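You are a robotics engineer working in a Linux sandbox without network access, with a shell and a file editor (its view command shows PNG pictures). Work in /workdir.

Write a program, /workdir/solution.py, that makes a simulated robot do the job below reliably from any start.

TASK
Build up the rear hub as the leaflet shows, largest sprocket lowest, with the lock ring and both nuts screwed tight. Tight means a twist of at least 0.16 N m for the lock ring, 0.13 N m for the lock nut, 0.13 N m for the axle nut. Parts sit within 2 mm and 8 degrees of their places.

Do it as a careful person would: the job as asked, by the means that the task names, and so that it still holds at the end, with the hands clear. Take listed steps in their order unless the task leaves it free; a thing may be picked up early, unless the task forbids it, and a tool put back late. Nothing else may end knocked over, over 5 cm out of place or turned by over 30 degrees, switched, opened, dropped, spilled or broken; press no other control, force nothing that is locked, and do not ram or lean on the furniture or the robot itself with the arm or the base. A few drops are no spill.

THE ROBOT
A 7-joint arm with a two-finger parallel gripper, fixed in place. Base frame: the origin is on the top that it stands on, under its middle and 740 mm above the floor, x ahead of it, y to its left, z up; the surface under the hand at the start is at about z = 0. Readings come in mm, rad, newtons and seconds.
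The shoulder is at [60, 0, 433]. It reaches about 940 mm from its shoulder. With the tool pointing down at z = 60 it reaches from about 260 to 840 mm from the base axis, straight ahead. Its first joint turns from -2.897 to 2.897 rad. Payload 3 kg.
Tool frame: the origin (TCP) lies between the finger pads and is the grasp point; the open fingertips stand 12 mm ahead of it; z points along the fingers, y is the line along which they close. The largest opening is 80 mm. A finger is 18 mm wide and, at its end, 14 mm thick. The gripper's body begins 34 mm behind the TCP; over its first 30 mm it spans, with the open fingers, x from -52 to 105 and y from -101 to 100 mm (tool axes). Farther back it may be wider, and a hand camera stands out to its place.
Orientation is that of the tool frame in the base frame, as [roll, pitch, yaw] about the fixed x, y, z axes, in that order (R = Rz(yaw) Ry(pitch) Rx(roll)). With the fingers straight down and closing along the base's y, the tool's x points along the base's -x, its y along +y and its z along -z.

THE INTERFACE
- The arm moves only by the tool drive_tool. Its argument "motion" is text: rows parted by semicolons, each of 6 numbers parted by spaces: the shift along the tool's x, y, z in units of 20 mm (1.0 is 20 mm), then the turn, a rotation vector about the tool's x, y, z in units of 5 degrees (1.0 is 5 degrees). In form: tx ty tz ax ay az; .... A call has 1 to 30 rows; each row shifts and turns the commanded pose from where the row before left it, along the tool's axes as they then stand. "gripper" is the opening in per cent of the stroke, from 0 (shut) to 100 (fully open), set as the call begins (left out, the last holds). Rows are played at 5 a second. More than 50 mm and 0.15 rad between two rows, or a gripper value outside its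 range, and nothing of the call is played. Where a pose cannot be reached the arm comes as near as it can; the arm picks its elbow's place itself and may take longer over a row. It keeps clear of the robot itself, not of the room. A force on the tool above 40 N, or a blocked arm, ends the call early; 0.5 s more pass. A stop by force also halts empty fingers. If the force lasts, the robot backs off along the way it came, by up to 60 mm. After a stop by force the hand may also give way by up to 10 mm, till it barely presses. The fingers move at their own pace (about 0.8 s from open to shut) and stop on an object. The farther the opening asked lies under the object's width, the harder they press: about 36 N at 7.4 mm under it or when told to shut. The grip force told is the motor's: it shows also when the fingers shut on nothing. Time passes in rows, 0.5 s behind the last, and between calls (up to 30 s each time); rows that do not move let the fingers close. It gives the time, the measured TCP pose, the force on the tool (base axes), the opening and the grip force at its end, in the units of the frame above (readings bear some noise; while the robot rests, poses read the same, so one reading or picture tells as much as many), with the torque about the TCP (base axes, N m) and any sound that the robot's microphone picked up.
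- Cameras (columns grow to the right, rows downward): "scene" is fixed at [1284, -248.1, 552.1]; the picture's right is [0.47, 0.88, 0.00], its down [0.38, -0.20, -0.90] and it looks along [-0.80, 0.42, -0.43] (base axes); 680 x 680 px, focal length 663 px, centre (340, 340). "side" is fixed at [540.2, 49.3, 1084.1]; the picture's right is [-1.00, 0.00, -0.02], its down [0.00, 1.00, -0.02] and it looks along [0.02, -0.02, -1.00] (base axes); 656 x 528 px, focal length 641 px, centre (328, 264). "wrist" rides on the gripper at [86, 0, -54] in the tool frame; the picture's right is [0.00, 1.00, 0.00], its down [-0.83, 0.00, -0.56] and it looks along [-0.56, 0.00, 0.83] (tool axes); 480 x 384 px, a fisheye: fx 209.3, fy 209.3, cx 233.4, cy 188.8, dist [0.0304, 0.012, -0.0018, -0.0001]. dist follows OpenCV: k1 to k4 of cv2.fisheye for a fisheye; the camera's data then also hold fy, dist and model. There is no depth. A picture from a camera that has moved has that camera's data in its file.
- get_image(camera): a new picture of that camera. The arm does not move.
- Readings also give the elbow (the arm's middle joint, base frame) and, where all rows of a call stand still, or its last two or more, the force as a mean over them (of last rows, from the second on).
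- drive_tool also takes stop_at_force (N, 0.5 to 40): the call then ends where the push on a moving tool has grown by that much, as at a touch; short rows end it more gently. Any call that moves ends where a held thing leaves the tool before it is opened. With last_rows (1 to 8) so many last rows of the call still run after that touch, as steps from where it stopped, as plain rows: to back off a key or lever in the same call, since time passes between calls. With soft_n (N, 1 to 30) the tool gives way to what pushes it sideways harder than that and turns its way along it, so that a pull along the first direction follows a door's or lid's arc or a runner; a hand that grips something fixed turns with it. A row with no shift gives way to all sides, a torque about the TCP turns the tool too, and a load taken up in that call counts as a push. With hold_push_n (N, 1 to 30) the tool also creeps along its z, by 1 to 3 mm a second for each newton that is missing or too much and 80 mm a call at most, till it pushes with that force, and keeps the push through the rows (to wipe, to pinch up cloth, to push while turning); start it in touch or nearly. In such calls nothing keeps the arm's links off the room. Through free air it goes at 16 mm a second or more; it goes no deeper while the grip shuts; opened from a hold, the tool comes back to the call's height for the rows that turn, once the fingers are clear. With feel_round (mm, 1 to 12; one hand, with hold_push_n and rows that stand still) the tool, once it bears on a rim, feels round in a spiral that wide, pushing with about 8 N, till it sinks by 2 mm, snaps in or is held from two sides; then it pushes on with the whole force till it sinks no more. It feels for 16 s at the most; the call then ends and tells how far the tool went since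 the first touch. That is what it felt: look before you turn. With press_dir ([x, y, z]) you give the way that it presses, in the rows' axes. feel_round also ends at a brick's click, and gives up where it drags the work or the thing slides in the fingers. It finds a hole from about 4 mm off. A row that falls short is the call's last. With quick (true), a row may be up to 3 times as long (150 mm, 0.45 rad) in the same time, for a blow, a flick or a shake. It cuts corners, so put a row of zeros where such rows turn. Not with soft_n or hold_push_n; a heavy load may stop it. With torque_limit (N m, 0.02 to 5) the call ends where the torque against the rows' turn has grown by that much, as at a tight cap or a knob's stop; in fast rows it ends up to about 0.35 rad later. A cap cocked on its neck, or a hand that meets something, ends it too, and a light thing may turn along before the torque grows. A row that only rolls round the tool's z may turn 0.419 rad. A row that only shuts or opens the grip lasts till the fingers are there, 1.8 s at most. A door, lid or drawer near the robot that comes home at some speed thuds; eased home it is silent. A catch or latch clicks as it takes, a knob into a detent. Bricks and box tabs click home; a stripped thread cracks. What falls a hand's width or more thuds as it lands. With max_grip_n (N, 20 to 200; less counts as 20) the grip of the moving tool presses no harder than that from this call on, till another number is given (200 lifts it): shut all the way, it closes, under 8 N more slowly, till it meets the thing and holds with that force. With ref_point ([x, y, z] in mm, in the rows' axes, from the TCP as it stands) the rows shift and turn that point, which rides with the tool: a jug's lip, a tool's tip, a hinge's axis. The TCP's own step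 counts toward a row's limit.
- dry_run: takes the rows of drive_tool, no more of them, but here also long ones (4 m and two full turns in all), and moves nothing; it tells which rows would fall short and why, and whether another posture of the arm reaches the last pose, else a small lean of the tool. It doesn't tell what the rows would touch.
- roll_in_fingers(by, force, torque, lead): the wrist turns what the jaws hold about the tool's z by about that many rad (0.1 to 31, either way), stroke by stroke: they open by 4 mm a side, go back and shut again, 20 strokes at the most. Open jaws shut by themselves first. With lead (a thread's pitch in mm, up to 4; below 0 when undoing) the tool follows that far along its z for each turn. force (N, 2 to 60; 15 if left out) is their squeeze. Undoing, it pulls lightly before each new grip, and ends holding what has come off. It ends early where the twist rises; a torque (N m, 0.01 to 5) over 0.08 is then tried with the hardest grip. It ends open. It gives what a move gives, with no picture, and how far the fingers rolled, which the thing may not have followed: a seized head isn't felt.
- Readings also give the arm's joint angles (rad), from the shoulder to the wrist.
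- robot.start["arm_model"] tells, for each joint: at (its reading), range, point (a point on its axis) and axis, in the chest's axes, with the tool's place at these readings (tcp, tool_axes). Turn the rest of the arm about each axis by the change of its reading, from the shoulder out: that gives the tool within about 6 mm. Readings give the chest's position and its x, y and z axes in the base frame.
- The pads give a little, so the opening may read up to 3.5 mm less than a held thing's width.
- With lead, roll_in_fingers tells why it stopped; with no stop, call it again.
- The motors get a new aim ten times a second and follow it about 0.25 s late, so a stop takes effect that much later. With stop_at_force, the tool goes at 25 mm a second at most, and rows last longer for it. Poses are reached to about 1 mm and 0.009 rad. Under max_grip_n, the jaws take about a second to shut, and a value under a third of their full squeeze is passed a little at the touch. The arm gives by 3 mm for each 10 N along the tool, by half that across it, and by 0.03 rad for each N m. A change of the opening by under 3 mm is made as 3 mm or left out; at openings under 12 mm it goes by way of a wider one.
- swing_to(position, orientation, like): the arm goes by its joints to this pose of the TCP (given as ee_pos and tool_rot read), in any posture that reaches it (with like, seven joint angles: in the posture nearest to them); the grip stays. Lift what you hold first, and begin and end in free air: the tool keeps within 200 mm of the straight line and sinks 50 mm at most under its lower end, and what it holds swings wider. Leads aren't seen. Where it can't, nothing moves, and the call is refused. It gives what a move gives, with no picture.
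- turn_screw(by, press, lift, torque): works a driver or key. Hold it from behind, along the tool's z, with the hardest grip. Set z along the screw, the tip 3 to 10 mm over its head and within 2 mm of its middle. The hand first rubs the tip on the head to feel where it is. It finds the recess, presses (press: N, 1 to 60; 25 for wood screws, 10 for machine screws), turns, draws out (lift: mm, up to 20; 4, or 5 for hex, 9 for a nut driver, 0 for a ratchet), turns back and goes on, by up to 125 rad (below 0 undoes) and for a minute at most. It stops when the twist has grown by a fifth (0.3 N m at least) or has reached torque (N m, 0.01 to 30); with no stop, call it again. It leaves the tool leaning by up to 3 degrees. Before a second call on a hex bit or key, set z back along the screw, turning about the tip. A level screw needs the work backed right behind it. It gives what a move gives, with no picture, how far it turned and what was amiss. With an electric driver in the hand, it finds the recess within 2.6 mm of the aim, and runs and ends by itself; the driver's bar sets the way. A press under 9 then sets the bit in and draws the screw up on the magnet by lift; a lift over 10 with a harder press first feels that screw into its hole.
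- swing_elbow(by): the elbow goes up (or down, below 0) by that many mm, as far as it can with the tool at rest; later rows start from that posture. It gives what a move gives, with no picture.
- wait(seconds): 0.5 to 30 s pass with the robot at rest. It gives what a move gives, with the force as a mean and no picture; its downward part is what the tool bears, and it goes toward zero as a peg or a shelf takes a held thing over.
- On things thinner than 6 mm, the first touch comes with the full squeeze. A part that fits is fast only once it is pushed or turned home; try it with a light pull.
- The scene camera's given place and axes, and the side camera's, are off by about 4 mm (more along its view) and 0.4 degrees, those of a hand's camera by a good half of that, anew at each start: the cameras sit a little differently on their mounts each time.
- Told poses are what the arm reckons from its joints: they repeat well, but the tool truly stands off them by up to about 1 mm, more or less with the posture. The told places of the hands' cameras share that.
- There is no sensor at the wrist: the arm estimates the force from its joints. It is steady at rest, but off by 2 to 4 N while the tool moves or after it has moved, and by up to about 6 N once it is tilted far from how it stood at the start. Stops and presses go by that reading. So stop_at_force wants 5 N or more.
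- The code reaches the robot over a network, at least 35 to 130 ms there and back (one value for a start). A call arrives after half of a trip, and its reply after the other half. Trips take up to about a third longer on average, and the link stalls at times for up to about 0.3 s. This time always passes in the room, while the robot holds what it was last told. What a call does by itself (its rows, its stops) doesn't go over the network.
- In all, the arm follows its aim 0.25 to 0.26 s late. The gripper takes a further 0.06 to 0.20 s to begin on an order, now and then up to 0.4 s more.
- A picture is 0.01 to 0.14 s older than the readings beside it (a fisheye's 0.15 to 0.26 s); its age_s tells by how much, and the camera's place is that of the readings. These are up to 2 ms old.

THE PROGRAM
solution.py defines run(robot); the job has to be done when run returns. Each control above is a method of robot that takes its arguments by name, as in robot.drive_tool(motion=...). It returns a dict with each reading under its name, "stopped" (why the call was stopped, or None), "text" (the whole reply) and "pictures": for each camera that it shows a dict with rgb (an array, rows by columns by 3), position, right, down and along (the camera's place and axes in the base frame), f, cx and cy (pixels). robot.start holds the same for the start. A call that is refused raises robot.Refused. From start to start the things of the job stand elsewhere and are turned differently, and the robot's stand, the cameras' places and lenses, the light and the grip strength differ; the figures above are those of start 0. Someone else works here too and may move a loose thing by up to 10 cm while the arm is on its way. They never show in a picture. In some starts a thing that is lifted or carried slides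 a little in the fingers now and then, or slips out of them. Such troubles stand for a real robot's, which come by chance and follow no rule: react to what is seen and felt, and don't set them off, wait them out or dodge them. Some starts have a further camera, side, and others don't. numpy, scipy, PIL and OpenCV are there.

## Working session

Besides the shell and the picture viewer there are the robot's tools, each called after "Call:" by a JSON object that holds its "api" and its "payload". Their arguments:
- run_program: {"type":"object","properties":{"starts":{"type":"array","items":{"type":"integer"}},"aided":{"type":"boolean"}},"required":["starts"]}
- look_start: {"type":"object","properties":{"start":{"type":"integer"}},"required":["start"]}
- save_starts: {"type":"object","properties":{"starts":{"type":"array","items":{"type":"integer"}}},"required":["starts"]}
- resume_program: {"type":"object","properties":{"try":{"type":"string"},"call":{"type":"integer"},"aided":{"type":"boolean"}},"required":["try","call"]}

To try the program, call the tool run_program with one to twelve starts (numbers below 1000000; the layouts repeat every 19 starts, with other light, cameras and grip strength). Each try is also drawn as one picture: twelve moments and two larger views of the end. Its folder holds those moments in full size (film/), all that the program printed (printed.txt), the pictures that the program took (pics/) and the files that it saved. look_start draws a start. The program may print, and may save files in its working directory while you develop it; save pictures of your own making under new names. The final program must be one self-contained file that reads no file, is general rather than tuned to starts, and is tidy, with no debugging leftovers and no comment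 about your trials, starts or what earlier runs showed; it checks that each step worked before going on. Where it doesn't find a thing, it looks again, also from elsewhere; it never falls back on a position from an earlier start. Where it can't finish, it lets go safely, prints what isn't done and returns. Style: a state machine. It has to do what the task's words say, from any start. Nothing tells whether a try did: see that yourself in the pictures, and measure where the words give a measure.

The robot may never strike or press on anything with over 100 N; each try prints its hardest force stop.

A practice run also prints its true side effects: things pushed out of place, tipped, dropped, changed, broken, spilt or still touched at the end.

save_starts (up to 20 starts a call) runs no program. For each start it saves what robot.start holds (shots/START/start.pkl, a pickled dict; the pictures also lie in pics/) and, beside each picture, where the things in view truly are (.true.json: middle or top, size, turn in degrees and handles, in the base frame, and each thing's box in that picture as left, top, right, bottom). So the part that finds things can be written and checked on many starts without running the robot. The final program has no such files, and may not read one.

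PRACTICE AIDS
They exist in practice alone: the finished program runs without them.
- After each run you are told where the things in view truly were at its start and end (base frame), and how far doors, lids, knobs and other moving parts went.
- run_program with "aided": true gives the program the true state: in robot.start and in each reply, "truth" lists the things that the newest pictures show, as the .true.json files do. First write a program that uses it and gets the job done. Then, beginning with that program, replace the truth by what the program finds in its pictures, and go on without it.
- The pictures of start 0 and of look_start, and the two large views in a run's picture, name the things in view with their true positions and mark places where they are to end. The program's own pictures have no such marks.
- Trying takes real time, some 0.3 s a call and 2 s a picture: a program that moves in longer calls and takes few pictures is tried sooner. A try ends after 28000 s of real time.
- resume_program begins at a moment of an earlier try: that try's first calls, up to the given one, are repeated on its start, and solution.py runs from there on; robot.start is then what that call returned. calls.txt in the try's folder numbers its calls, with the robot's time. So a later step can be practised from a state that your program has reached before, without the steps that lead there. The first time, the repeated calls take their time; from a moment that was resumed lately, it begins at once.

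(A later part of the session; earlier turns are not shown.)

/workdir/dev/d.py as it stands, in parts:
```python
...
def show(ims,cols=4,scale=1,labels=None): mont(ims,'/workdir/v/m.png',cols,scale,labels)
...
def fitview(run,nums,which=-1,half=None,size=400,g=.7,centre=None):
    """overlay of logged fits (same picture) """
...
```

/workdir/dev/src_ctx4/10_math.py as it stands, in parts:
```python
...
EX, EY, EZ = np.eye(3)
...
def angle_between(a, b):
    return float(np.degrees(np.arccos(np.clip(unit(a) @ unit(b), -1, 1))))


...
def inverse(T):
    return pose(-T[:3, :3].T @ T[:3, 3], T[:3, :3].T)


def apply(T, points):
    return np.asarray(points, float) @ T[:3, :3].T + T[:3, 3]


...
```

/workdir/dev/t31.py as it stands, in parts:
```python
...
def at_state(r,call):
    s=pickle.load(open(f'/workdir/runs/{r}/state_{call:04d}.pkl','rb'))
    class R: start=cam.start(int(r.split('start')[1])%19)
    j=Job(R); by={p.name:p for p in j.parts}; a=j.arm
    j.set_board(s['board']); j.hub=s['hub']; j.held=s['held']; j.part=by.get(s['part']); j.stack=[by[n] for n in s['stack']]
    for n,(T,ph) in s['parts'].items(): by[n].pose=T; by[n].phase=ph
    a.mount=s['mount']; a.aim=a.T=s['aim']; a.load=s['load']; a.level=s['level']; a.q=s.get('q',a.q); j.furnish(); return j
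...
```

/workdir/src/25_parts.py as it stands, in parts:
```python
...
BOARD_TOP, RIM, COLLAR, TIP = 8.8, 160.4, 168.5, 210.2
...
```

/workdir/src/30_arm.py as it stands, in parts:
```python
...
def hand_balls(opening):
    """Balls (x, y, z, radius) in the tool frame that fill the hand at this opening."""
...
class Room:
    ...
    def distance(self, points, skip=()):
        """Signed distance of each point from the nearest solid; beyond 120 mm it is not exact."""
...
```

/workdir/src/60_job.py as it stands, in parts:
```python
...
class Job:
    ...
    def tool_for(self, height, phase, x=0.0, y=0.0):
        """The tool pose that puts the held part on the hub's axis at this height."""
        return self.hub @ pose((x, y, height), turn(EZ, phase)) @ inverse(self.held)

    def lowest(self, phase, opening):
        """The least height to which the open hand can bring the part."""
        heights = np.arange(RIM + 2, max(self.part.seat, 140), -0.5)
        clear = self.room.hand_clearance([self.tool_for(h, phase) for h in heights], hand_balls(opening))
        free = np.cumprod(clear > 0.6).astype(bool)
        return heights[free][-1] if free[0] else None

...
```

Call:
{"api": "run_program", "payload": {"starts": [57,58,61,63,64,65,68,70,71,72,74,75], "aided": true}}

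```text
start 57: the program ran to its end; ended at 1567 s after 718 calls; force stops 0; side effects: none; picture: runs/020_start57/film.png
truly, at the start (base frame, mm): spoke guard middle [345.0, 170.0, 71.0], turned 0.0 degrees; twenty-eight tooth sprocket middle [315.0, 120.0, 67.0], turned 0.0 degrees; sprocket spacer middle [630.0, 153.0, 27.0], turned 0.0 degrees; twenty-four tooth sprocket middle [380.0, 73.0, 59.0], turned 0.0 degrees; sprocket spacer middle [705.0, 153.0, 27.0], turned 0.0 degrees; twenty-one tooth sprocket middle [295.0, 33.0, 53.0], turned 0.0 degrees; sprocket spacer middle [780.0, 153.0, 27.0], turned 0.0 degrees; eighteen tooth sprocket middle [390.0, -3.0, 47.0], turned 0.0 degrees; sprocket spacer middle [630.0, 78.0, 27.0], turned 0.0 degrees; sixteen tooth sprocket middle [295.0, -35.0, 43.0], turned 0.0 degrees; sprocket spacer middle [705.0, 78.0, 27.0], turned 0.0 degrees; fourteen tooth sprocket middle [390.0, -70.0, 39.0], turned 0.0 degrees; sprocket spacer middle [780.0, 78.0, 27.0], turned 0.0 degrees; twelve tooth sprocket middle [305.0, -85.0, 35.0], turned 0.0 degrees; dust seal middle [678.0, -110.0, 11.0], turned -9.0 degrees; axle sleeve middle [723.0, -114.0, 10.0], turned 45.0 degrees
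truly, at the end (base frame, mm): spoke guard middle [520.0, 75.0, 128.0], turned 40.0 degrees; twenty-eight tooth sprocket middle [520.0, 75.0, 130.0], turned 81.0 degrees; sprocket spacer middle [520.0, 74.0, 132.0], turned -1.0 degrees; twenty-four tooth sprocket middle [520.0, 75.0, 135.0], turned 80.0 degrees; sprocket spacer middle [520.0, 74.0, 137.0], turned 2.0 degrees; twenty-one tooth sprocket middle [519.0, 75.0, 140.0], turned 81.0 degrees; sprocket spacer middle [520.0, 75.0, 142.0], turned 0.0 degrees; eighteen tooth sprocket middle [520.0, 75.0, 145.0], turned 40.0 degrees; sprocket spacer middle [519.0, 75.0, 147.0], turned 0.0 degrees; sixteen tooth sprocket middle [520.0, 75.0, 150.0], turned 1.0 degrees; sprocket spacer middle [519.0, 75.0, 152.0], turned 1.0 degrees; fourteen tooth sprocket middle [519.0, 75.0, 154.0], turned 41.0 degrees; sprocket spacer middle [520.0, 75.0, 157.0], turned 1.0 degrees; twelve tooth sprocket middle [520.0, 75.0, 159.0], turned 41.0 degrees; dust seal middle [519.0, 75.0, 173.0], turned 77.0 degrees; axle sleeve middle [520.0, 74.0, 182.0], turned 141.0 degrees
The hub is built up.
stack 20 real 2743

start 58: the program ran to its end; ended at 3071 s after 945 calls; force stops 1, the hardest at 40 N; side effects: none; picture: runs/020_start58/film.png
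truly, at the start (base frame, mm): spoke guard middle [345.0, 170.0, 71.0], turned 0.0 degrees; twenty-eight tooth sprocket middle [315.0, 120.0, 67.0], turned 0.0 degrees; sprocket spacer middle [630.0, 153.0, 27.0], turned 0.0 degrees; twenty-four tooth sprocket middle [380.0, 73.0, 59.0], turned 0.0 degrees; sprocket spacer middle [705.0, 153.0, 27.0], turned 0.0 degrees; twenty-one tooth sprocket middle [295.0, 33.0, 53.0], turned 0.0 degrees; sprocket spacer middle [780.0, 153.0, 27.0], turned 0.0 degrees; eighteen tooth sprocket middle [390.0, -3.0, 47.0], turned 0.0 degrees; sprocket spacer middle [630.0, 78.0, 27.0], turned 0.0 degrees; sixteen tooth sprocket middle [295.0, -35.0, 43.0], turned 0.0 degrees; sprocket spacer middle [705.0, 78.0, 27.0], turned 0.0 degrees; fourteen tooth sprocket middle [390.0, -70.0, 39.0], turned 0.0 degrees; sprocket spacer middle [780.0, 78.0, 27.0], turned 0.0 degrees; twelve tooth sprocket middle [305.0, -85.0, 35.0], turned 0.0 degrees; dust seal middle [688.0, 15.0, 13.0], turned -174.0 degrees; axle sleeve middle [775.0, 0.0, 15.0], turned 0.0 degrees
truly, at the end (base frame, mm): spoke guard middle [520.0, 74.0, 128.0], turned 36.0 degrees; twenty-eight tooth sprocket middle [520.0, 74.0, 130.0], turned 76.0 degrees; sprocket spacer middle [520.0, 74.0, 132.0], turned -4.0 degrees; twenty-four tooth sprocket middle [520.0, 74.0, 135.0], turned 76.0 degrees; sprocket spacer middle [520.0, 74.0, 137.0], turned -5.0 degrees; twenty-one tooth sprocket middle [520.0, 74.0, 140.0], turned 76.0 degrees; sprocket spacer middle [520.0, 74.0, 142.0], turned -5.0 degrees; eighteen tooth sprocket middle [520.0, 74.0, 145.0], turned 36.0 degrees; sprocket spacer middle [520.0, 74.0, 147.0], turned -4.0 degrees; sixteen tooth sprocket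 middle [520.0, 74.0, 150.0], turned -4.0 degrees; sprocket spacer middle [520.0, 74.0, 152.0], turned -4.0 degrees; fourteen tooth sprocket middle [520.0, 74.0, 154.0], turned 36.0 degrees; sprocket spacer middle [520.0, 74.0, 157.0], turned -14.0 degrees; twelve tooth sprocket middle [520.0, 74.0, 159.0], turned 36.0 degrees; dust seal middle [520.0, 74.0, 173.0], turned -169.0 degrees; axle sleeve middle [521.0, 75.0, 182.0], turned -97.0 degrees
Not done (the axle nut does not go home): axle nut
stack 19 real 6928

start 61: the program ran to its end; ended at 1825 s after 883 calls; force stops 0; side effects: none; picture: runs/020_start61/film.png
truly, at the start (base frame, mm): spoke guard middle [379.0, -619.0, 71.0], turned 135.0 degrees; twenty-eight tooth sprocket middle [435.0, -604.0, 67.0], turned 135.0 degrees; sprocket spacer middle [189.0, -405.0, 27.0], turned 135.0 degrees; twenty-four tooth sprocket middle [422.0, -525.0, 59.0], turned 135.0 degrees; sprocket spacer middle [136.0, -352.0, 27.0], turned 135.0 degrees; twenty-one tooth sprocket middle [511.0, -557.0, 53.0], turned 135.0 degrees; sprocket spacer middle [83.0, -299.0, 27.0], turned 135.0 degrees; eighteen tooth sprocket middle [469.0, -464.0, 47.0], turned 135.0 degrees; sprocket spacer middle [242.0, -352.0, 27.0], turned 135.0 degrees; sixteen tooth sprocket middle [559.0, -509.0, 43.0], turned 135.0 degrees; sprocket spacer middle [189.0, -299.0, 27.0], turned 135.0 degrees; fourteen tooth sprocket middle [516.0, -417.0, 39.0], turned 135.0 degrees; sprocket spacer middle [136.0, -246.0, 27.0], turned 135.0 degrees; twelve tooth sprocket middle [587.0, -466.0, 35.0], turned 135.0 degrees; dust seal middle [432.0, -279.0, 12.0], turned -26.0 degrees; axle sleeve middle [39.0,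 -293.0, 15.0], turned -175.0 degrees
truly, at the end (base frame, mm): spoke guard middle [322.0, -427.0, 128.0], turned -65.0 degrees; twenty-eight tooth sprocket middle [322.0, -427.0, 130.0], turned -66.0 degrees; sprocket spacer middle [322.0, -427.0, 132.0], turned 134.0 degrees; twenty-four tooth sprocket middle [322.0, -427.0, 135.0], turned -66.0 degrees; sprocket spacer middle [322.0, -428.0, 137.0], turned 134.0 degrees; twenty-one tooth sprocket middle [322.0, -427.0, 140.0], turned -66.0 degrees; sprocket spacer middle [322.0, -427.0, 142.0], turned 134.0 degrees; eighteen tooth sprocket middle [322.0, -427.0, 145.0], turned 174.0 degrees; sprocket spacer middle [322.0, -427.0, 147.0], turned 134.0 degrees; sixteen tooth sprocket middle [322.0, -427.0, 149.0], turned 174.0 degrees; sprocket spacer middle [322.0, -427.0, 152.0], turned 132.0 degrees; fourteen tooth sprocket middle [322.0, -427.0, 154.0], turned 174.0 degrees; sprocket spacer middle [322.0, -427.0, 157.0], turned 135.0 degrees; twelve tooth sprocket middle [322.0, -427.0, 159.0], turned 174.0 degrees; dust seal middle [322.0, -427.0, 173.0], turned -104.0 degrees; axle sleeve middle [321.0, -428.0, 182.0], turned -139.0 degrees
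The hub is built up.
stack 20 real 3167

start 63: the program ran to its end; ended at 1643 s after 782 calls; force stops 1, the hardest at 40 N; side effects: none; picture: runs/020_start63/film.png
truly, at the start (base frame, mm): spoke guard middle [655.0, -220.0, 71.0], turned -180.0 degrees; twenty-eight tooth sprocket middle [685.0, -170.0, 67.0], turned -180.0 degrees; sprocket spacer middle [370.0, -203.0, 27.0], turned -180.0 degrees; twenty-four tooth sprocket middle [620.0, -123.0, 59.0], turned -180.0 degrees; sprocket spacer middle [295.0, -203.0, 27.0], turned -180.0 degrees; twenty-one tooth sprocket middle [705.0, -83.0, 53.0], turned -180.0 degrees; sprocket spacer middle [220.0, -203.0, 27.0], turned -180.0 degrees; eighteen tooth sprocket middle [610.0, -47.0, 47.0], turned -180.0 degrees; sprocket spacer middle [370.0, -128.0, 27.0], turned -180.0 degrees; sixteen tooth sprocket middle [705.0, -15.0, 43.0], turned 180.0 degrees; sprocket spacer middle [295.0, -128.0, 27.0], turned -180.0 degrees; fourteen tooth sprocket middle [610.0, 20.0, 39.0], turned -180.0 degrees; sprocket spacer middle [220.0, -128.0, 27.0], turned -180.0 degrees; twelve tooth sprocket middle [695.0, 35.0, 35.0], turned -180.0 degrees; dust seal middle [403.0, 42.0, 13.0], turned 92.0 degrees; axle sleeve middle [168.0, -230.0, 8.0], turned -92.0 degrees
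truly, at the end (base frame, mm): spoke guard middle [480.0, -125.0, 128.0], turned -20.0 degrees; twenty-eight tooth sprocket middle [480.0, -125.0, 130.0], turned -21.0 degrees; sprocket spacer middle [480.0, -125.0, 132.0], turned 179.0 degrees; twenty-four tooth sprocket middle [480.0, -125.0, 135.0], turned -21.0 degrees; sprocket spacer middle [480.0, -125.0, 137.0], turned 178.0 degrees; twenty-one tooth sprocket middle [480.0, -125.0, 140.0], turned -21.0 degrees; sprocket spacer middle [480.0, -125.0, 142.0], turned 179.0 degrees; eighteen tooth sprocket middle [480.0, -125.0, 145.0], turned -141.0 degrees; sprocket spacer middle [480.0, -125.0, 147.0], turned 179.0 degrees; sixteen tooth sprocket middle [480.0, -125.0, 149.0], turned 179.0 degrees; sprocket spacer middle [480.0, -125.0, 152.0], turned 179.0 degrees; fourteen tooth sprocket middle [480.0, -125.0, 154.0], turned -141.0 degrees; sprocket spacer middle [480.0, -125.0, 157.0], turned 180.0 degrees; twelve tooth sprocket middle [480.0, -125.0, 159.0], turned -141.0 degrees; dust seal middle [480.0, -125.0, 173.0], turned 3.0 degrees; axle sleeve middle [479.0, -126.0, 182.0], turned -150.0 degrees
The hub is built up.
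stack 20 real 2706

start 64: the program ran to its end; ended at 41 s after 34 calls; force stops 0; side effects: none; picture: runs/020_start64/film.png
truly, at the start (base frame, mm): spoke guard middle [379.0, -619.0, 71.0], turned 135.0 degrees; twenty-eight tooth sprocket middle [435.0, -604.0, 67.0], turned 135.0 degrees; sprocket spacer middle [189.0, -405.0, 27.0], turned 135.0 degrees; twenty-four tooth sprocket middle [422.0, -525.0, 59.0], turned 135.0 degrees; sprocket spacer middle [136.0, -352.0, 27.0], turned 135.0 degrees; twenty-one tooth sprocket middle [511.0, -557.0, 53.0], turned 135.0 degrees; sprocket spacer middle [83.0, -299.0, 27.0], turned 135.0 degrees; eighteen tooth sprocket middle [469.0, -464.0, 47.0], turned 135.0 degrees; sprocket spacer middle [242.0, -352.0, 27.0], turned 135.0 degrees; sixteen tooth sprocket middle [559.0, -509.0, 43.0], turned 135.0 degrees; sprocket spacer middle [189.0, -299.0, 27.0], turned 135.0 degrees; fourteen tooth sprocket middle [516.0, -417.0, 39.0], turned 135.0 degrees; sprocket spacer middle [136.0, -246.0, 27.0], turned 135.0 degrees; twelve tooth sprocket middle [587.0, -466.0, 35.0], turned 135.0 degrees; dust seal middle [70.0, -213.0, 4.0], turned -148.0 degrees; axle sleeve middle [476.0, -363.0, 15.0], turned 23.0 degrees
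truly, at the end (base frame, mm): spoke guard middle [339.0, -653.0, 15.0], turned 137.0 degrees; twenty-eight tooth sprocket middle [435.0, -604.0, 67.0], turned 135.0 degrees; sprocket spacer middle [189.0, -405.0, 27.0], turned 135.0 degrees; twenty-four tooth sprocket middle [422.0, -525.0, 59.0], turned 135.0 degrees; sprocket spacer middle [136.0, -352.0, 27.0], turned 135.0 degrees; twenty-one tooth sprocket middle [511.0, -557.0, 53.0], turned 135.0 degrees; sprocket spacer middle [83.0, -299.0, 27.0], turned 135.0 degrees; eighteen tooth sprocket middle [469.0, -464.0, 47.0], turned 135.0 degrees; sprocket spacer middle [242.0, -352.0, 27.0], turned 135.0 degrees; sixteen tooth sprocket middle [559.0, -509.0, 43.0], turned 135.0 degrees; sprocket spacer middle [189.0, -299.0, 27.0], turned 135.0 degrees; fourteen tooth sprocket middle [516.0, -417.0, 39.0], turned 135.0 degrees; sprocket spacer middle [136.0, -246.0, 27.0], turned 135.0 degrees; twelve tooth sprocket middle [587.0, -466.0, 35.0], turned 135.0 degrees; dust seal middle [70.0, -213.0, 4.0], turned -148.0 degrees; axle sleeve middle [476.0, -363.0, 15.0], turned 23.0 degrees
Not done (the arm was stopped: stopped in row 5: the held thing left the tool; the commanded pose is now the measured one): spoke guard, 28 tooth sprocket
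stack 0 real 41

start 65: the program ran to its end; ended at 1733 s after 837 calls; force stops 0; side effects: none; picture: runs/020_start65/film.png
truly, at the start (base frame, mm): spoke guard middle [414.0, -583.0, 71.0], turned 135.0 degrees; twenty-eight tooth sprocket middle [470.0, -569.0, 67.0], turned 135.0 degrees; sprocket spacer middle [224.0, -370.0, 27.0], turned 135.0 degrees; twenty-four tooth sprocket middle [458.0, -490.0, 59.0], turned 135.0 degrees; sprocket spacer middle [171.0, -317.0, 27.0], turned 135.0 degrees; twenty-one tooth sprocket middle [546.0, -522.0, 53.0], turned 135.0 degrees; sprocket spacer middle [118.0, -264.0, 27.0], turned 135.0 degrees; eighteen tooth sprocket middle [504.0, -429.0, 47.0], turned 135.0 degrees; sprocket spacer middle [277.0, -317.0, 27.0], turned 135.0 degrees; sixteen tooth sprocket middle [594.0, -474.0, 43.0], turned 135.0 degrees; sprocket spacer middle [224.0, -264.0, 27.0], turned 135.0 degrees; fourteen tooth sprocket middle [552.0, -382.0, 39.0], turned 135.0 degrees; sprocket spacer middle [171.0, -211.0, 27.0], turned 135.0 degrees; twelve tooth sprocket middle [622.0, -431.0, 35.0], turned 135.0 degrees; dust seal middle [406.0, -181.0, 11.0], turned -130.0 degrees; axle sleeve middle [451.0, -223.0, 9.0], turned 134.0 degrees
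truly, at the end (base frame, mm): spoke guard middle [357.0, -392.0, 128.0], turned -63.0 degrees; twenty-eight tooth sprocket middle [357.0, -392.0, 130.0], turned -66.0 degrees; sprocket spacer middle [357.0, -392.0, 132.0], turned 134.0 degrees; twenty-four tooth sprocket middle [357.0, -392.0, 135.0], turned -65.0 degrees; sprocket spacer middle [357.0, -393.0, 137.0], turned 134.0 degrees; twenty-one tooth sprocket middle [357.0, -392.0, 140.0], turned -65.0 degrees; sprocket spacer middle [357.0, -392.0, 142.0], turned 134.0 degrees; eighteen tooth sprocket middle [357.0, -392.0, 145.0], turned 174.0 degrees; sprocket spacer middle [357.0, -392.0, 147.0], turned 134.0 degrees; sixteen tooth sprocket middle [357.0, -392.0, 150.0], turned 175.0 degrees; sprocket spacer middle [357.0, -392.0, 152.0], turned 134.0 degrees; fourteen tooth sprocket middle [357.0, -392.0, 154.0], turned 174.0 degrees; sprocket spacer middle [357.0, -392.0, 157.0], turned 134.0 degrees; twelve tooth sprocket middle [357.0, -392.0, 159.0], turned 176.0 degrees; dust seal middle [357.0, -393.0, 173.0], turned 168.0 degrees; axle sleeve middle [357.0, -393.0, 182.0], turned 23.0 degrees
The hub is built up.
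stack 20 real 2933

start 68: the program ran to its end; ended at 460 s after 318 calls; force stops 0; side effects: hub cog16 is still touched; picture: runs/020_start68/film.png
truly, at the start (base frame, mm): spoke guard middle [654.0, 343.0, 71.0], turned -135.0 degrees; twenty-eight tooth sprocket middle [640.0, 399.0, 67.0], turned -135.0 degrees; sprocket spacer middle [441.0, 153.0, 27.0], turned -135.0 degrees; twenty-four tooth sprocket middle [561.0, 387.0, 59.0], turned -135.0 degrees; sprocket spacer middle [387.0, 100.0, 27.0], turned -135.0 degrees; twenty-one tooth sprocket middle [593.0, 475.0, 53.0], turned -135.0 degrees; sprocket spacer middle [334.0, 47.0, 27.0], turned -135.0 degrees; eighteen tooth sprocket middle [500.0, 433.0, 47.0], turned -135.0 degrees; sprocket spacer middle [387.0, 206.0, 27.0], turned -135.0 degrees; sixteen tooth sprocket middle [544.0, 523.0, 43.0], turned -135.0 degrees; sprocket spacer middle [334.0, 153.0, 27.0], turned -135.0 degrees; fourteen tooth sprocket middle [453.0, 481.0, 39.0], turned -135.0 degrees; sprocket spacer middle [281.0, 100.0, 27.0], turned -135.0 degrees; twelve tooth sprocket middle [502.0, 552.0, 35.0], turned -135.0 degrees; dust seal middle [329.0, 233.0, 13.0], turned -48.0 degrees; axle sleeve middle [387.0, 399.0, 15.0], turned -125.0 degrees
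truly, at the end (base frame, mm): spoke guard middle [463.0, 286.0, 128.0], turned 24.0 degrees; twenty-eight tooth sprocket middle [463.0, 286.0, 130.0], turned 24.0 degrees; sprocket spacer middle [463.0, 287.0, 132.0], turned -135.0 degrees; twenty-four tooth sprocket middle [463.0, 286.0, 135.0], turned 24.0 degrees; sprocket spacer middle [463.0, 286.0, 137.0], turned -137.0 degrees; twenty-one tooth sprocket middle [463.0, 287.0, 140.0], turned 25.0 degrees; sprocket spacer middle [463.0, 287.0, 142.0], turned -136.0 degrees; eighteen tooth sprocket middle [463.0, 286.0, 145.0], turned -96.0 degrees; sprocket spacer middle [463.0, 286.0, 147.0], turned -136.0 degrees; sixteen tooth sprocket middle [508.0, 355.0, 325.0], turned -148.0 degrees; sprocket spacer middle [334.0, 153.0, 27.0], turned -135.0 degrees; fourteen tooth sprocket middle [453.0, 481.0, 39.0], turned -135.0 degrees; sprocket spacer middle [281.0, 100.0, 27.0], turned -135.0 degrees; twelve tooth sprocket middle [502.0, 552.0, 35.0], turned -135.0 degrees; dust seal middle [329.0, 233.0, 13.0], turned -48.0 degrees; axle sleeve middle [387.0, 399.0, 15.0], turned -125.0 degrees
Not done (out of reach): 16 tooth sprocket, spacer 5
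stack 9 real 486

start 70: the program ran to its end; ended at 408 s after 297 calls; force stops 0; side effects: hub cog16 is still touched; picture: runs/020_start70/film.png
truly, at the start (base frame, mm): spoke guard middle [343.0, -654.0, 71.0], turned 135.0 degrees; twenty-eight tooth sprocket middle [400.0, -640.0, 67.0], turned 135.0 degrees; sprocket spacer middle [154.0, -440.0, 27.0], turned 135.0 degrees; twenty-four tooth sprocket middle [387.0, -561.0, 59.0], turned 135.0 degrees; sprocket spacer middle [101.0, -387.0, 27.0], turned 135.0 degrees; twenty-one tooth sprocket middle [475.0, -592.0, 53.0], turned 135.0 degrees; sprocket spacer middle [48.0, -334.0, 27.0], turned 135.0 degrees; eighteen tooth sprocket middle [434.0, -500.0, 47.0], turned 135.0 degrees; sprocket spacer middle [207.0, -387.0, 27.0], turned 135.0 degrees; sixteen tooth sprocket middle [523.0, -544.0, 43.0], turned 135.0 degrees; sprocket spacer middle [154.0, -334.0, 27.0], turned 135.0 degrees; fourteen tooth sprocket middle [481.0, -452.0, 39.0], turned 135.0 degrees; sprocket spacer middle [101.0, -281.0, 27.0], turned 135.0 degrees; twelve tooth sprocket middle [552.0, -502.0, 35.0], turned 135.0 degrees; dust seal middle [393.0, -321.0, 13.0], turned 82.0 degrees; axle sleeve middle [374.0, -275.0, 8.0], turned 133.0 degrees
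truly, at the end (base frame, mm): spoke guard middle [287.0, -463.0, 128.0], turned -66.0 degrees; twenty-eight tooth sprocket middle [287.0, -463.0, 130.0], turned -65.0 degrees; sprocket spacer middle [287.0, -463.0, 132.0], turned 134.0 degrees; twenty-four tooth sprocket middle [287.0, -463.0, 135.0], turned -66.0 degrees; sprocket spacer middle [287.0, -463.0, 137.0], turned 133.0 degrees; twenty-one tooth sprocket middle [287.0, -463.0, 140.0], turned -66.0 degrees; sprocket spacer middle [287.0, -463.0, 142.0], turned 133.0 degrees; eighteen tooth sprocket middle [287.0, -463.0, 145.0], turned 134.0 degrees; sprocket spacer middle [287.0, -463.0, 147.0], turned 133.0 degrees; sixteen tooth sprocket middle [356.0, -507.0, 328.0], turned 123.0 degrees; sprocket spacer middle [154.0, -334.0, 27.0], turned 135.0 degrees; fourteen tooth sprocket middle [481.0, -452.0, 39.0], turned 135.0 degrees; sprocket spacer middle [101.0, -281.0, 27.0], turned 135.0 degrees; twelve tooth sprocket middle [552.0, -502.0, 35.0], turned 135.0 degrees; dust seal middle [393.0, -321.0, 13.0], turned 82.0 degrees; axle sleeve middle [374.0, -275.0, 8.0], turned 133.0 degrees
Not done (out of reach): 16 tooth sprocket, spacer 5
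stack 9 real 423

start 71: the program ran to its end; ended at 817 s after 469 calls; force stops 0; side effects: hub cog16 is still touched; picture: runs/020_start71/film.png
truly, at the start (base frame, mm): spoke guard middle [345.0, 170.0, 71.0], turned 0.0 degrees; twenty-eight tooth sprocket middle [315.0, 120.0, 67.0], turned 0.0 degrees; sprocket spacer middle [630.0, 153.0, 27.0], turned 0.0 degrees; twenty-four tooth sprocket middle [380.0, 73.0, 59.0], turned 0.0 degrees; sprocket spacer middle [705.0, 153.0, 27.0], turned 0.0 degrees; twenty-one tooth sprocket middle [295.0, 33.0, 53.0], turned 0.0 degrees; sprocket spacer middle [780.0, 153.0, 27.0], turned 0.0 degrees; eighteen tooth sprocket middle [390.0, -3.0, 47.0], turned 0.0 degrees; sprocket spacer middle [630.0, 78.0, 27.0], turned 0.0 degrees; sixteen tooth sprocket middle [295.0, -35.0, 43.0], turned 0.0 degrees; sprocket spacer middle [705.0, 78.0, 27.0], turned 0.0 degrees; fourteen tooth sprocket middle [390.0, -70.0, 39.0], turned 0.0 degrees; sprocket spacer middle [780.0, 78.0, 27.0], turned 0.0 degrees; twelve tooth sprocket middle [305.0, -85.0, 35.0], turned 0.0 degrees; dust seal middle [705.0, 0.0, 13.0], turned 0.0 degrees; axle sleeve middle [733.0, 40.0, 15.0], turned -22.0 degrees
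truly, at the end (base frame, mm): spoke guard middle [520.0, 76.0, 128.0], turned 48.0 degrees; twenty-eight tooth sprocket middle [520.0, 76.0, 130.0], turned 81.0 degrees; sprocket spacer middle [520.0, 76.0, 132.0], turned -1.0 degrees; twenty-four tooth sprocket middle [520.0, 76.0, 135.0], turned 81.0 degrees; sprocket spacer middle [519.0, 76.0, 137.0], turned 2.0 degrees; twenty-one tooth sprocket middle [520.0, 76.0, 140.0], turned 81.0 degrees; sprocket spacer middle [519.0, 76.0, 142.0], turned 0.0 degrees; eighteen tooth sprocket middle [520.0, 76.0, 145.0], turned 40.0 degrees; sprocket spacer middle [520.0, 76.0, 147.0], turned 1.0 degrees; sixteen tooth sprocket middle [426.0, 49.0, 300.0], turned 8.0 degrees; sprocket spacer middle [705.0, 78.0, 27.0], turned 0.0 degrees; fourteen tooth sprocket middle [390.0, -70.0, 39.0], turned 0.0 degrees; sprocket spacer middle [780.0, 78.0, 27.0], turned 0.0 degrees; twelve tooth sprocket middle [305.0, -85.0, 35.0], turned 0.0 degrees; dust seal middle [705.0, 0.0, 13.0], turned 0.0 degrees; axle sleeve middle [733.0, 40.0, 15.0], turned -22.0 degrees
Not done (the 16 tooth sprocket is not in the hand): 16 tooth sprocket, spacer 5
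stack 9 real 1425

start 72: the program ran to its end; ended at 445 s after 327 calls; force stops 0; side effects: hub cog18 is still touched; picture: runs/020_start72/film.png
truly, at the start (base frame, mm): spoke guard middle [345.0, 170.0, 71.0], turned 0.0 degrees; twenty-eight tooth sprocket middle [315.0, 120.0, 67.0], turned 0.0 degrees; sprocket spacer middle [630.0, 153.0, 27.0], turned 0.0 degrees; twenty-four tooth sprocket middle [380.0, 73.0, 59.0], turned 0.0 degrees; sprocket spacer middle [705.0, 153.0, 27.0], turned 0.0 degrees; twenty-one tooth sprocket middle [295.0, 33.0, 53.0], turned 0.0 degrees; sprocket spacer middle [780.0, 153.0, 27.0], turned 0.0 degrees; eighteen tooth sprocket middle [390.0, -3.0, 47.0], turned 0.0 degrees; sprocket spacer middle [630.0, 78.0, 27.0], turned 0.0 degrees; sixteen tooth sprocket middle [295.0, -35.0, 43.0], turned 0.0 degrees; sprocket spacer middle [705.0, 78.0, 27.0], turned 0.0 degrees; fourteen tooth sprocket middle [390.0, -70.0, 39.0], turned 0.0 degrees; sprocket spacer middle [780.0, 78.0, 27.0], turned 0.0 degrees; twelve tooth sprocket middle [305.0, -85.0, 35.0], turned 0.0 degrees; dust seal middle [863.0, 189.0, 4.0], turned 3.0 degrees; axle sleeve middle [697.0, 48.0, 15.0], turned -121.0 degrees
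truly, at the end (base frame, mm): spoke guard middle [520.0, 75.0, 128.0], turned 40.0 degrees; twenty-eight tooth sprocket middle [520.0, 75.0, 130.0], turned 40.0 degrees; sprocket spacer middle [520.0, 75.0, 132.0], turned 0.0 degrees; twenty-four tooth sprocket middle [520.0, 75.0, 135.0], turned 80.0 degrees; sprocket spacer middle [520.0, 75.0, 137.0], turned 2.0 degrees; twenty-one tooth sprocket middle [520.0, 75.0, 140.0], turned 80.0 degrees; sprocket spacer middle [520.0, 75.0, 142.0], turned 1.0 degrees; eighteen tooth sprocket middle [422.0, 47.0, 305.0], turned -6.0 degrees; sprocket spacer middle [630.0, 78.0, 27.0], turned 0.0 degrees; sixteen tooth sprocket middle [295.0, -35.0, 43.0], turned 0.0 degrees; sprocket spacer middle [705.0, 78.0, 27.0], turned 0.0 degrees; fourteen tooth sprocket middle [390.0, -70.0, 39.0], turned 0.0 degrees; sprocket spacer middle [780.0, 78.0, 27.0], turned 0.0 degrees; twelve tooth sprocket middle [305.0, -85.0, 35.0], turned 0.0 degrees; dust seal middle [863.0, 189.0, 4.0], turned 3.0 degrees; axle sleeve middle [697.0, 48.0, 15.0], turned -121.0 degrees
Not done (the 18 tooth sprocket is not in the hand): 18 tooth sprocket, spacer 4
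stack 7 real 507

start 74: the program ran to its end; ended at 1645 s after 911 calls; force stops 0; side effects: none; picture: runs/020_start74/film.png
truly, at the start (base frame, mm): spoke guard middle [30.0, 345.0, 71.0], turned 90.0 degrees; twenty-eight tooth sprocket middle [80.0, 315.0, 67.0], turned 90.0 degrees; sprocket spacer middle [47.0, 630.0, 27.0], turned 90.0 degrees; twenty-four tooth sprocket middle [127.0, 380.0, 59.0], turned 90.0 degrees; sprocket spacer middle [47.0, 705.0, 27.0], turned 90.0 degrees; twenty-one tooth sprocket middle [167.0, 295.0, 53.0], turned 90.0 degrees; sprocket spacer middle [47.0, 780.0, 27.0], turned 90.0 degrees; eighteen tooth sprocket middle [203.0, 390.0, 47.0], turned 90.0 degrees; sprocket spacer middle [122.0, 630.0, 27.0], turned 90.0 degrees; sixteen tooth sprocket middle [235.0, 295.0, 43.0], turned 90.0 degrees; sprocket spacer middle [122.0, 705.0, 27.0], turned 90.0 degrees; fourteen tooth sprocket middle [270.0, 390.0, 39.0], turned 90.0 degrees; sprocket spacer middle [122.0, 780.0, 27.0], turned 90.0 degrees; twelve tooth sprocket middle [285.0, 305.0, 35.0], turned 90.0 degrees; dust seal middle [200.0, 705.0, 13.0], turned 90.0 degrees; axle sleeve middle [269.0, 556.0, 15.0], turned -170.0 degrees
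truly, at the end (base frame, mm): spoke guard middle [125.0, 520.0, 128.0], turned 130.0 degrees; twenty-eight tooth sprocket middle [125.0, 520.0, 130.0], turned 130.0 degrees; sprocket spacer middle [125.0, 520.0, 132.0], turned 90.0 degrees; twenty-four tooth sprocket middle [125.0, 520.0, 135.0], turned 131.0 degrees; sprocket spacer middle [125.0, 520.0, 137.0], turned 90.0 degrees; twenty-one tooth sprocket middle [125.0, 520.0, 140.0], turned 171.0 degrees; sprocket spacer middle [125.0, 520.0, 142.0], turned 90.0 degrees; eighteen tooth sprocket middle [125.0, 520.0, 145.0], turned -110.0 degrees; sprocket spacer middle [125.0, 520.0, 147.0], turned 89.0 degrees; sixteen tooth sprocket middle [125.0, 520.0, 149.0], turned 89.0 degrees; sprocket spacer middle [125.0, 520.0, 152.0], turned 90.0 degrees; fourteen tooth sprocket middle [125.0, 520.0, 154.0], turned 50.0 degrees; sprocket spacer middle [125.0, 520.0, 157.0], turned 89.0 degrees; twelve tooth sprocket middle [125.0, 520.0, 159.0], turned 130.0 degrees; dust seal middle [125.0, 520.0, 173.0], turned -180.0 degrees; axle sleeve middle [125.0, 520.0, 182.0], turned 99.0 degrees
Not done (the lock nut does not stand where it was put): lock nut, washer
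stack 17 real 2037

start 75: the program ran to its end; ended at 1668 s after 780 calls; force stops 0; side effects: none; picture: runs/020_start75/film.png
truly, at the start (base frame, mm): spoke guard middle [345.0, 170.0, 71.0], turned 0.0 degrees; twenty-eight tooth sprocket middle [315.0, 120.0, 67.0], turned 0.0 degrees; sprocket spacer middle [630.0, 153.0, 27.0], turned 0.0 degrees; twenty-four tooth sprocket middle [380.0, 73.0, 59.0], turned 0.0 degrees; sprocket spacer middle [705.0, 153.0, 27.0], turned 0.0 degrees; twenty-one tooth sprocket middle [295.0, 33.0, 53.0], turned 0.0 degrees; sprocket spacer middle [780.0, 153.0, 27.0], turned 0.0 degrees; eighteen tooth sprocket middle [390.0, -3.0, 47.0], turned 0.0 degrees; sprocket spacer middle [630.0, 78.0, 27.0], turned 0.0 degrees; sixteen tooth sprocket middle [295.0, -35.0, 43.0], turned 0.0 degrees; sprocket spacer middle [705.0, 78.0, 27.0], turned 0.0 degrees; fourteen tooth sprocket middle [390.0, -70.0, 39.0], turned 0.0 degrees; sprocket spacer middle [780.0, 78.0, 27.0], turned 0.0 degrees; twelve tooth sprocket middle [305.0, -85.0, 35.0], turned 0.0 degrees; dust seal middle [524.0, -91.0, 13.0], turned -106.0 degrees; axle sleeve middle [809.0, 114.0, 15.0], turned -22.0 degrees
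truly, at the end (base frame, mm): spoke guard middle [520.0, 74.0, 128.0], turned 39.0 degrees; twenty-eight tooth sprocket middle [520.0, 74.0, 130.0], turned 79.0 degrees; sprocket spacer middle [520.0, 74.0, 132.0], turned 0.0 degrees; twenty-four tooth sprocket middle [520.0, 74.0, 135.0], turned 79.0 degrees; sprocket spacer middle [520.0, 74.0, 137.0], turned -1.0 degrees; twenty-one tooth sprocket middle [520.0, 74.0, 140.0], turned 80.0 degrees; sprocket spacer middle [519.0, 74.0, 142.0], turned 1.0 degrees; eighteen tooth sprocket middle [520.0, 74.0, 145.0], turned 40.0 degrees; sprocket spacer middle [519.0, 74.0, 147.0], turned -1.0 degrees; sixteen tooth sprocket middle [520.0, 74.0, 149.0], turned 0.0 degrees; sprocket spacer middle [519.0, 74.0, 152.0], turned -1.0 degrees; fourteen tooth sprocket middle [520.0, 74.0, 154.0], turned 40.0 degrees; sprocket spacer middle [520.0, 75.0, 157.0], turned 6.0 degrees; twelve tooth sprocket middle [520.0, 74.0, 159.0], turned 39.0 degrees; dust seal middle [520.0, 74.0, 173.0], turned 165.0 degrees; axle sleeve middle [520.0, 75.0, 182.0], turned 73.0 degrees
The hub is built up.
stack 20 real 2956
```

```bash
cd /workdir; for s in 68 70 71 72; do echo "=== $s"; n=$(grep -n "== take_cog" runs/020_start$s/log.txt | tail -1 | cut -d: -f1); tail -n +$n runs/020_start$s/log.txt | head -24 | cut -c1-200; done
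```

```text
=== 68
 429.0 c294 == take_cog 16 tooth sprocket real 449 cpu 45 
 438.0 c300   pic 55 wrist TRUE-guess [-1.18  0.04 -0.15] z 43 yaw -135 (guess -135.3) tilt 90 db [-0.08  0.06 -0.22] 
 438.0 c300 16 tooth sprocket x[0.37 0.03 1.52 0.3  0.1  0.18] err[0.08 0.18 0.23 0.32 0.31 0.19] score 0.49 sup 231  #69
 440.1 c301 settle [ 0.34 -0.15  0.51] 0.20 
 441.9 c302 settle [-0.26  0.75 -0.39] 0.20 
 443.7 c303 settle [-0.26 -0.55  0.21] 0.60 
 445.5 c304 settle [ 0.24 -0.15 -0.09] 0.47 
 447.1 c305 gripped 67.00 40.40 [ 0.68 -0.04  3.24] 
 448.6 c306 == thread_ring 16 tooth sprocket real 471 cpu 46 
 448.6 c306 TROUBLE out of reach 
 448.6 c306 == recover 16 tooth sprocket real 471 cpu 46 
 449.8 c307 == carry 16 tooth sprocket real 472 cpu 46 
 449.8 c307 == thread_ring 16 tooth sprocket real 472 cpu 46 
 449.8 c307 TROUBLE out of reach 
 449.8 c307 == recover 16 tooth sprocket real 473 cpu 46 
 450.9 c308 == carry 16 tooth sprocket real 474 cpu 46 
 450.9 c308 == thread_ring 16 tooth sprocket real 474 cpu 46 
 450.9 c308 TROUBLE out of reach 
 450.9 c308 == recover 16 tooth sprocket real 474 cpu 46 
 452.1 c309 == carry 16 tooth sprocket real 475 cpu 46 
 452.1 c309 == thread_ring 16 tooth sprocket real 475 cpu 46 
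 452.1 c309 TROUBLE out of reach 
 452.1 c309 == recover 16 tooth sprocket real 475 cpu 47 
 453.2 c310 == carry 16 tooth sprocket real 476 cpu 47 
=== 70
 382.0 c274 == take_cog 16 tooth sprocket real 397 cpu 43 
 391.7 c282   pic 55 wrist TRUE-guess [ 0.06  0.55 -0.19] z 43 yaw 135 (guess 134.9) tilt 90 db [ 0.18  0.09 -0.16] 
 391.7 c282 16 tooth sprocket x[ 0.16  0.02  0.88  0.48 -0.08 -0.11] err[0.08 0.18 0.23 0.32 0.3  0.19] score 0.48 sup 226  #68
 393.8 c283 settle [ 0.09 -0.19 -0.1 ] 0.14 
 395.2 c284 gripped 67.20 29.60 [ 0.41 -0.11  3.29] 
 396.6 c285 == thread_ring 16 tooth sprocket real 410 cpu 43 
 396.6 c285 TROUBLE out of reach 
 396.6 c285 == recover 16 tooth sprocket real 411 cpu 43 
 397.7 c286 == carry 16 tooth sprocket real 411 cpu 43 
 397.7 c286 == thread_ring 16 tooth sprocket real 411 cpu 43 
 397.7 c286 TROUBLE out of reach 
 397.7 c286 == recover 16 tooth sprocket real 412 cpu 44 
 398.9 c287 == carry 16 tooth sprocket real 412 cpu 44 
 398.9 c287 == thread_ring 16 tooth sprocket real 412 cpu 44 
 398.9 c287 TROUBLE out of reach 
 398.9 c287 == recover 16 tooth sprocket real 413 cpu 44 
 400.1 c288 == carry 16 tooth sprocket real 413 cpu 44 
 400.1 c288 == thread_ring 16 tooth sprocket real 413 cpu 44 
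 400.1 c288 TROUBLE out of reach 
 400.1 c288 == recover 16 tooth sprocket real 414 cpu 44 
 401.3 c289 == carry 16 tooth sprocket real 414 cpu 44 
 401.3 c289 == thread_ring 16 tooth sprocket real 414 cpu 44 
 401.3 c289 TROUBLE out of reach 
 401.3 c289 == recover 16 tooth sprocket real 414 cpu 44 
=== 71
 427.6 c293 == take_cog 16 tooth sprocket real 472 cpu 43 
 440.3 c301   pic 56 wrist TRUE-guess [-1.22  0.17 -0.05] z 43 yaw 0 (guess 0.1) tilt 90 db [-1.21  2.57  1.48] 
 440.3 c301 16 tooth sprocket x[-0.69 -0.98  0.42  0.4  -0.23  0.2 ] err[0.07 0.07 0.32 0.73 0.61 0.14] score 0.59 sup 207  #71
 442.4 c302 settle [0.21 0.06 0.36] 0.29 
 443.8 c303 gripped 67.10 44.10 [-0.81  0.16  3.37] 
 445.2 c304 == thread_ring 16 tooth sprocket real 492 cpu 44 
 461.4 c313   pic 57 wrist TRUE-guess [-0.62 -0.39 -0.01] z 222 yaw 21 (guess 0.7) tilt 1 db [-1.61 -0.59 -0.09] 
 462.7 c315   pic 58 wrist TRUE-guess [-0.42 -0.29 -0.51] z 222 yaw 20 (guess 0.7) tilt 1 db [-1.55 -0.81 -0.47] 
 462.7 c315 held x[-0.01 -0.42 -0.36 -1.22  0.72 -2.51] err[0.06 0.05 0.16 0.64 0.54 0.09] score 0.33 sup 333  #72
 462.7 c315 wider x[-0.01 -0.4  -0.35 -1.69  0.73 -2.51] err[0.05 0.05 0.16 0.63 0.53 0.09] score 0.33 sup 335  #73
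 462.7 c315 hub x[ 1.29 -1.36  0.16 -0.  ] err[0.09 0.11 0.3  0.5 ] score 0.39 sup 130  #74
 462.7 c315 hub x[ 1.32 -1.35  0.16 -0.03] err[0.09 0.11 0.3  4.  ] score 0.39 sup 131  #75
 467.6 c317   pic 59 wrist TRUE-guess [-0.56  0.79 -1.19] z 167 yaw 22 (guess 0.9) tilt 5 db [-1.48 -0.43  0.14] 
 467.6 c317 held x[-0.05  0.3  -1.48  3.9   0.71 -0.76] err[0.08 0.06 0.21 0.82 0.77 0.11] score 0.42 sup 204  #76
 467.6 c317 wider x[-0.04  0.3  -1.54  4.13  0.72 -0.77] err[0.08 0.06 0.21 0.83 0.79 0.11] score 0.42 sup 206  #77
 467.6 c317 hub x[-0.01 -0.11  0.15 -0.  ] err[0.06 0.07 0.25 0.5 ] score 0.34 sup 176  #78
 467.6 c317 hub x[ 0.01 -0.09  0.11 -0.04] err[0.06 0.07 0.25 4.  ] score 0.34 sup 178  #79
 472.6 c318 settle [ 0.08 -0.16  0.27] 0.18 
 472.6 c319     drive_tool stopped in row 4: the force on the tool changed by as much as was asked; the commanded pose now lies on the row's line, as far along as the tool got []  
 474.0 c319    -> True [ -0.13  -0.35 160.86] low 155.40 [-4.9, -1.1, -0.1] 
 480.0 c320    wiggle [ -0.11  -0.18 160.88] [-4.5, -1.6, 1.8] 67.10 
 480.0 c321     drive_tool stopped in row 3: the force on the tool changed by as much as was asked; the commanded pose now lies on the row's line, as far along as the tool got []  
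 481.2 c321    -> True [ -0.12  -0.18 160.88] low 155.40 [-4.3, -1.4, -1.2] 
 487.2 c322    wiggle [ -0.1   -0.08 160.88] [-1.3, -2.3, -0.2] 67.10 
=== 72
 344.1 c247 == take_cog 18 tooth sprocket real 370 cpu 37 
 353.1 c251   pic 47 wrist TRUE-guess [ 0.59 -0.54 -0.2 ] z 47 yaw 0 (guess -0.2) tilt 90 db [ 0.33 -0.13 -0.02] 
 353.1 c251 18 tooth sprocket x[ 0.23  0.7   1.49 -0.11  0.4  -0.18] err[0.07 0.14 0.24 0.4  0.37 0.16] score 0.35 sup 185  #59
 355.0 c252 settle [-0.97  0.46  0.21] 0.17 
 356.8 c253 settle [ 0.33  0.06 -0.19] 0.17 
 358.1 c254 gripped 75.20 26.30 [0.56 0.33 3.52] 
 359.5 c255 == thread_ring 18 tooth sprocket real 388 cpu 38 
 369.3 c262   pic 48 wrist TRUE-guess [ 0.87 -0.24 -1.53] z 221 yaw 21 (guess 40.1) tilt 0 db [-0.08 -0.15 -0.21] 
 370.5 c264   pic 49 wrist TRUE-guess [ 0.57 -0.34 -0.93] z 222 yaw 21 (guess 40.1) tilt 0 db [ 0.22  0.15 -0.21] 
 370.5 c264 held x[-0.25 -0.12  0.94 -0.17  0.97  0.61] err[0.06 0.05 0.14 0.37 0.43 0.09] score 0.30 sup 323  #60
 370.5 c264 wider x[-0.25 -0.11  0.99 -0.11  1.02  0.59] err[0.06 0.05 0.14 0.37 0.43 0.09] score 0.30 sup 326  #61
 370.5 c264 hub x[-0.11 -0.86  0.23 -0.05] err[0.11 0.12 0.33 0.49] score 0.35 sup 86  #62
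 370.5 c264 hub x[-0.09 -0.9   0.2  -1.98] err[0.11 0.12 0.33 1.27] score 0.35 sup 84  #63
 375.4 c266   pic 50 wrist TRUE-guess [ 0.42 -0.19 -2.5 ] z 166 yaw 20 (guess 40.2) tilt 1 db [-0.   -0.1  -0.36] 
 375.4 c266 held x[-0.18  0.12 -0.05  0.08 -0.78  0.01] err[0.1  0.08 0.23 0.59 0.74 0.13] score 0.21 sup 108  #64
 375.4 c266 wider x[-0.16  0.06 -0.06  0.3  -0.79  0.05] err[0.1  0.08 0.23 0.58 0.74 0.13] score 0.21 sup 108  #65
 375.4 c266 TROUBLE the 18 tooth sprocket is not in the hand 
 375.4 c266 == recover 18 tooth sprocket real 412 cpu 44 
 380.2 c268 == carry 18 tooth sprocket real 415 cpu 44 
 380.2 c268 == thread_ring 18 tooth sprocket real 415 cpu 44 
 384.6 c273   pic 51 wrist TRUE-guess [ 1.02 -0.19 -2.5 ] z 220 yaw 20 (guess 40.2) tilt 1 db [ 0.17 -0.06 -0.06] 
 385.8 c275   pic 52 wrist TRUE-guess [ 0.12 -0.79 -2.1 ] z 220 yaw 20 (guess 40.2) tilt 1 db [-0.2  -0.2  -0.16] 
 385.8 c275 held x[-0.02 -0.02 -0.1  -0.19 -0.15  0.05] err[0.06 0.05 0.14 0.38 0.44 0.09] score 0.29 sup 313  #66
 385.8 c275 wider x[-0.03 -0.   -0.02 -0.07 -0.1   0.04] err[0.06 0.05 0.14 0.37 0.44 0.09] score 0.30 sup 319  #67
```

```bash
cd /workdir; cat > dev/t41.py <<'E'
exec(open('/workdir/dev/t31.py').read().split("if __name__=='__main__':\n    ims")[0])
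for r,c in (('020_start68',306),('020_start70',285),('020_start71',304),('020_start72',255)):
    j=at_state(r,c); part=j.part; op=min(80,2*part.radius+8); H=j.held
    print(r,'lean %.0f'%angle_between(inverse(H)[:3,2],-EZ),'tool in part',inverse(H)[:3,3],[j.lowest(ph,op) for ph in range(0,360,40)])
    T=j.tool_for(RIM+2,0); b=hand_balls(op); d=j.room.distance(apply(T,b[:,:3]))-b[:,3]; print('  ',d.min(),b[d.argmin()])
show([fitview('020_start71',[71],size=500),fitview('020_start71',[72],size=500),fitview('020_start72',[59],size=500),fitview('020_start72',[60],size=500)],2)
E
python dev/t41.py; for s in 57 61 74; do grep -A12 "== thread_ring 1[68]" runs/020_start$s/log.txt | grep "pic\|held" | head -6| cut -c1-150; done
```

```text
020_start68 lean 75 tool in part [0.64 3.24 0.18] [None, None, None, None, None, None, None, None, None]
   -0.1970515251159668 [-44.   0. -55.   8.]
020_start70 lean 75 tool in part [0.65 3.22 0.45] [None, None, None, None, None, None, None, None, None]
   -0.034844398498535156 [-44.   0. -55.   8.]
020_start71 lean 50 tool in part [-0.39  2.01  2.79] [np.float64(156.9), np.float64(156.9), np.float64(156.9), np.float64(156.9), np.float64(156.9), np.float64(156.9), np.float64(156.9), np.float64(156.9), np.float64(156.9)]
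   5.900626182556152 [ -7.   -40.15  10.     2.  ]
020_start72 lean 65 tool in part [0.59 3.37 0.97] [np.float64(153.4), np.float64(153.4), np.float64(153.4), np.float64(153.4), np.float64(153.4), np.float64(153.4), np.float64(153.4), np.float64(153.4), np.float64(153.4)]
   10.089044570922852 [ -7. -42.  10.   2.]
 366.2 c246   pic 46 wrist TRUE-guess [-0.2  -0.17 -0.16] z 222 yaw 31 (guess 40.5) tilt 1 db [ 0.07 -0.04  0.31] 
 367.6 c248   pic 47 wrist TRUE-guess [ 0.49  0.43 -0.76] z 222 yaw 31 (guess 40.7) tilt 1 db [ 0.19 -0.03  0.11] 
 367.6 c248 held x[-0.32 -0.37 -0.66  0.97 -3.53  2.33] err[0.07 0.07 0.28 0.87 0.84 0.17] score 0.15 sup 156  #52
 372.9 c250   pic 48 wrist TRUE-guess [ 0.16  0.06 -0.41] z 168 yaw 41 (guess 40.6) tilt 1 db [0.3  0.2  0.04] 
 372.9 c250 held x[ 0.    0.   -0.37 -0.1  -0.47 -0.02] err[0.05 0.05 0.15 0.46 0.51 0.1 ] score 0.61 sup 316  #56
 465.4 c310   pic 56 wrist TRUE-guess [ 0.42  0.23 -1.5 ] z 221 yaw 1 (guess 1.0) tilt 0 db [ 0.04 -0.12 -0.02] 
 347.3 c250   pic 46 wrist TRUE-guess [-0.11  0.45 -2.15] z 221 yaw 173 (guess 173.2) tilt 1 db [-0.11 -0.23 -0.16] 
 348.5 c252   pic 47 wrist TRUE-guess [-0.3   0.25 -1.56] z 221 yaw 173 (guess 173.2) tilt 1 db [-0.4  -0.23  0.19] 
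 348.5 c252 held x[-0.24 -0.51 -0.16 -0.27 -0.1   0.01] err[0.04 0.04 0.12 0.29 0.31 0.08] score 0.58 sup 604  #52
 350.9 c254   pic 48 wrist TRUE-guess [-0.4  -0.32 -1.67] z 167 yaw 173 (guess 173.2) tilt 0 db [-0.3  -0.4   0.09] 
 350.9 c254 held x[ 0.02 -0.05 -0.19 -0.29  0.07  0.04] err[0.05 0.05 0.17 0.41 0.46 0.11] score 0.62 sup 293  #55
 461.2 c313   pic 56 wrist TRUE-guess [-0.86 -0.02 -2.11] z 221 yaw 174 (guess 174.1) tilt 0 db [ 0.08 -0.56  0.06] 
 362.0 c254   pic 49 wrist TRUE-guess [ 0.17  0.14 -0.41] z 222 yaw -110 (guess -109.9) tilt 0 db [0.56 0.26 0.13] 
 363.3 c256   pic 50 wrist TRUE-guess [ 0.27  0.24 -0.41] z 222 yaw -110 (guess -109.8) tilt 0 db [ 0.66  0.19 -0.15] 
 363.3 c256 held x[-0.17 -0.21  0.48 -0.75  0.01  0.07] err[0.04 0.04 0.12 0.34 0.36 0.08] score 0.58 sup 601  #55
 365.8 c258   pic 51 wrist TRUE-guess [-0.51  0.6  -0.75] z 168 yaw -110 (guess -110.1) tilt 1 db [ 0.5   0.31 -0.42] 
 365.8 c258 held x[ 0.04 -0.01 -0.11 -0.26  0.43 -0.03] err[0.05 0.05 0.16 0.52 0.54 0.1 ] score 0.60 sup 292  #58
 442.7 c310   pic 59 wrist TRUE-guess [ 0.32  0.87 -0.62] z 222 yaw 90 (guess 89.8) tilt 1 db [ 0.41 -0.   -0.03] 
```

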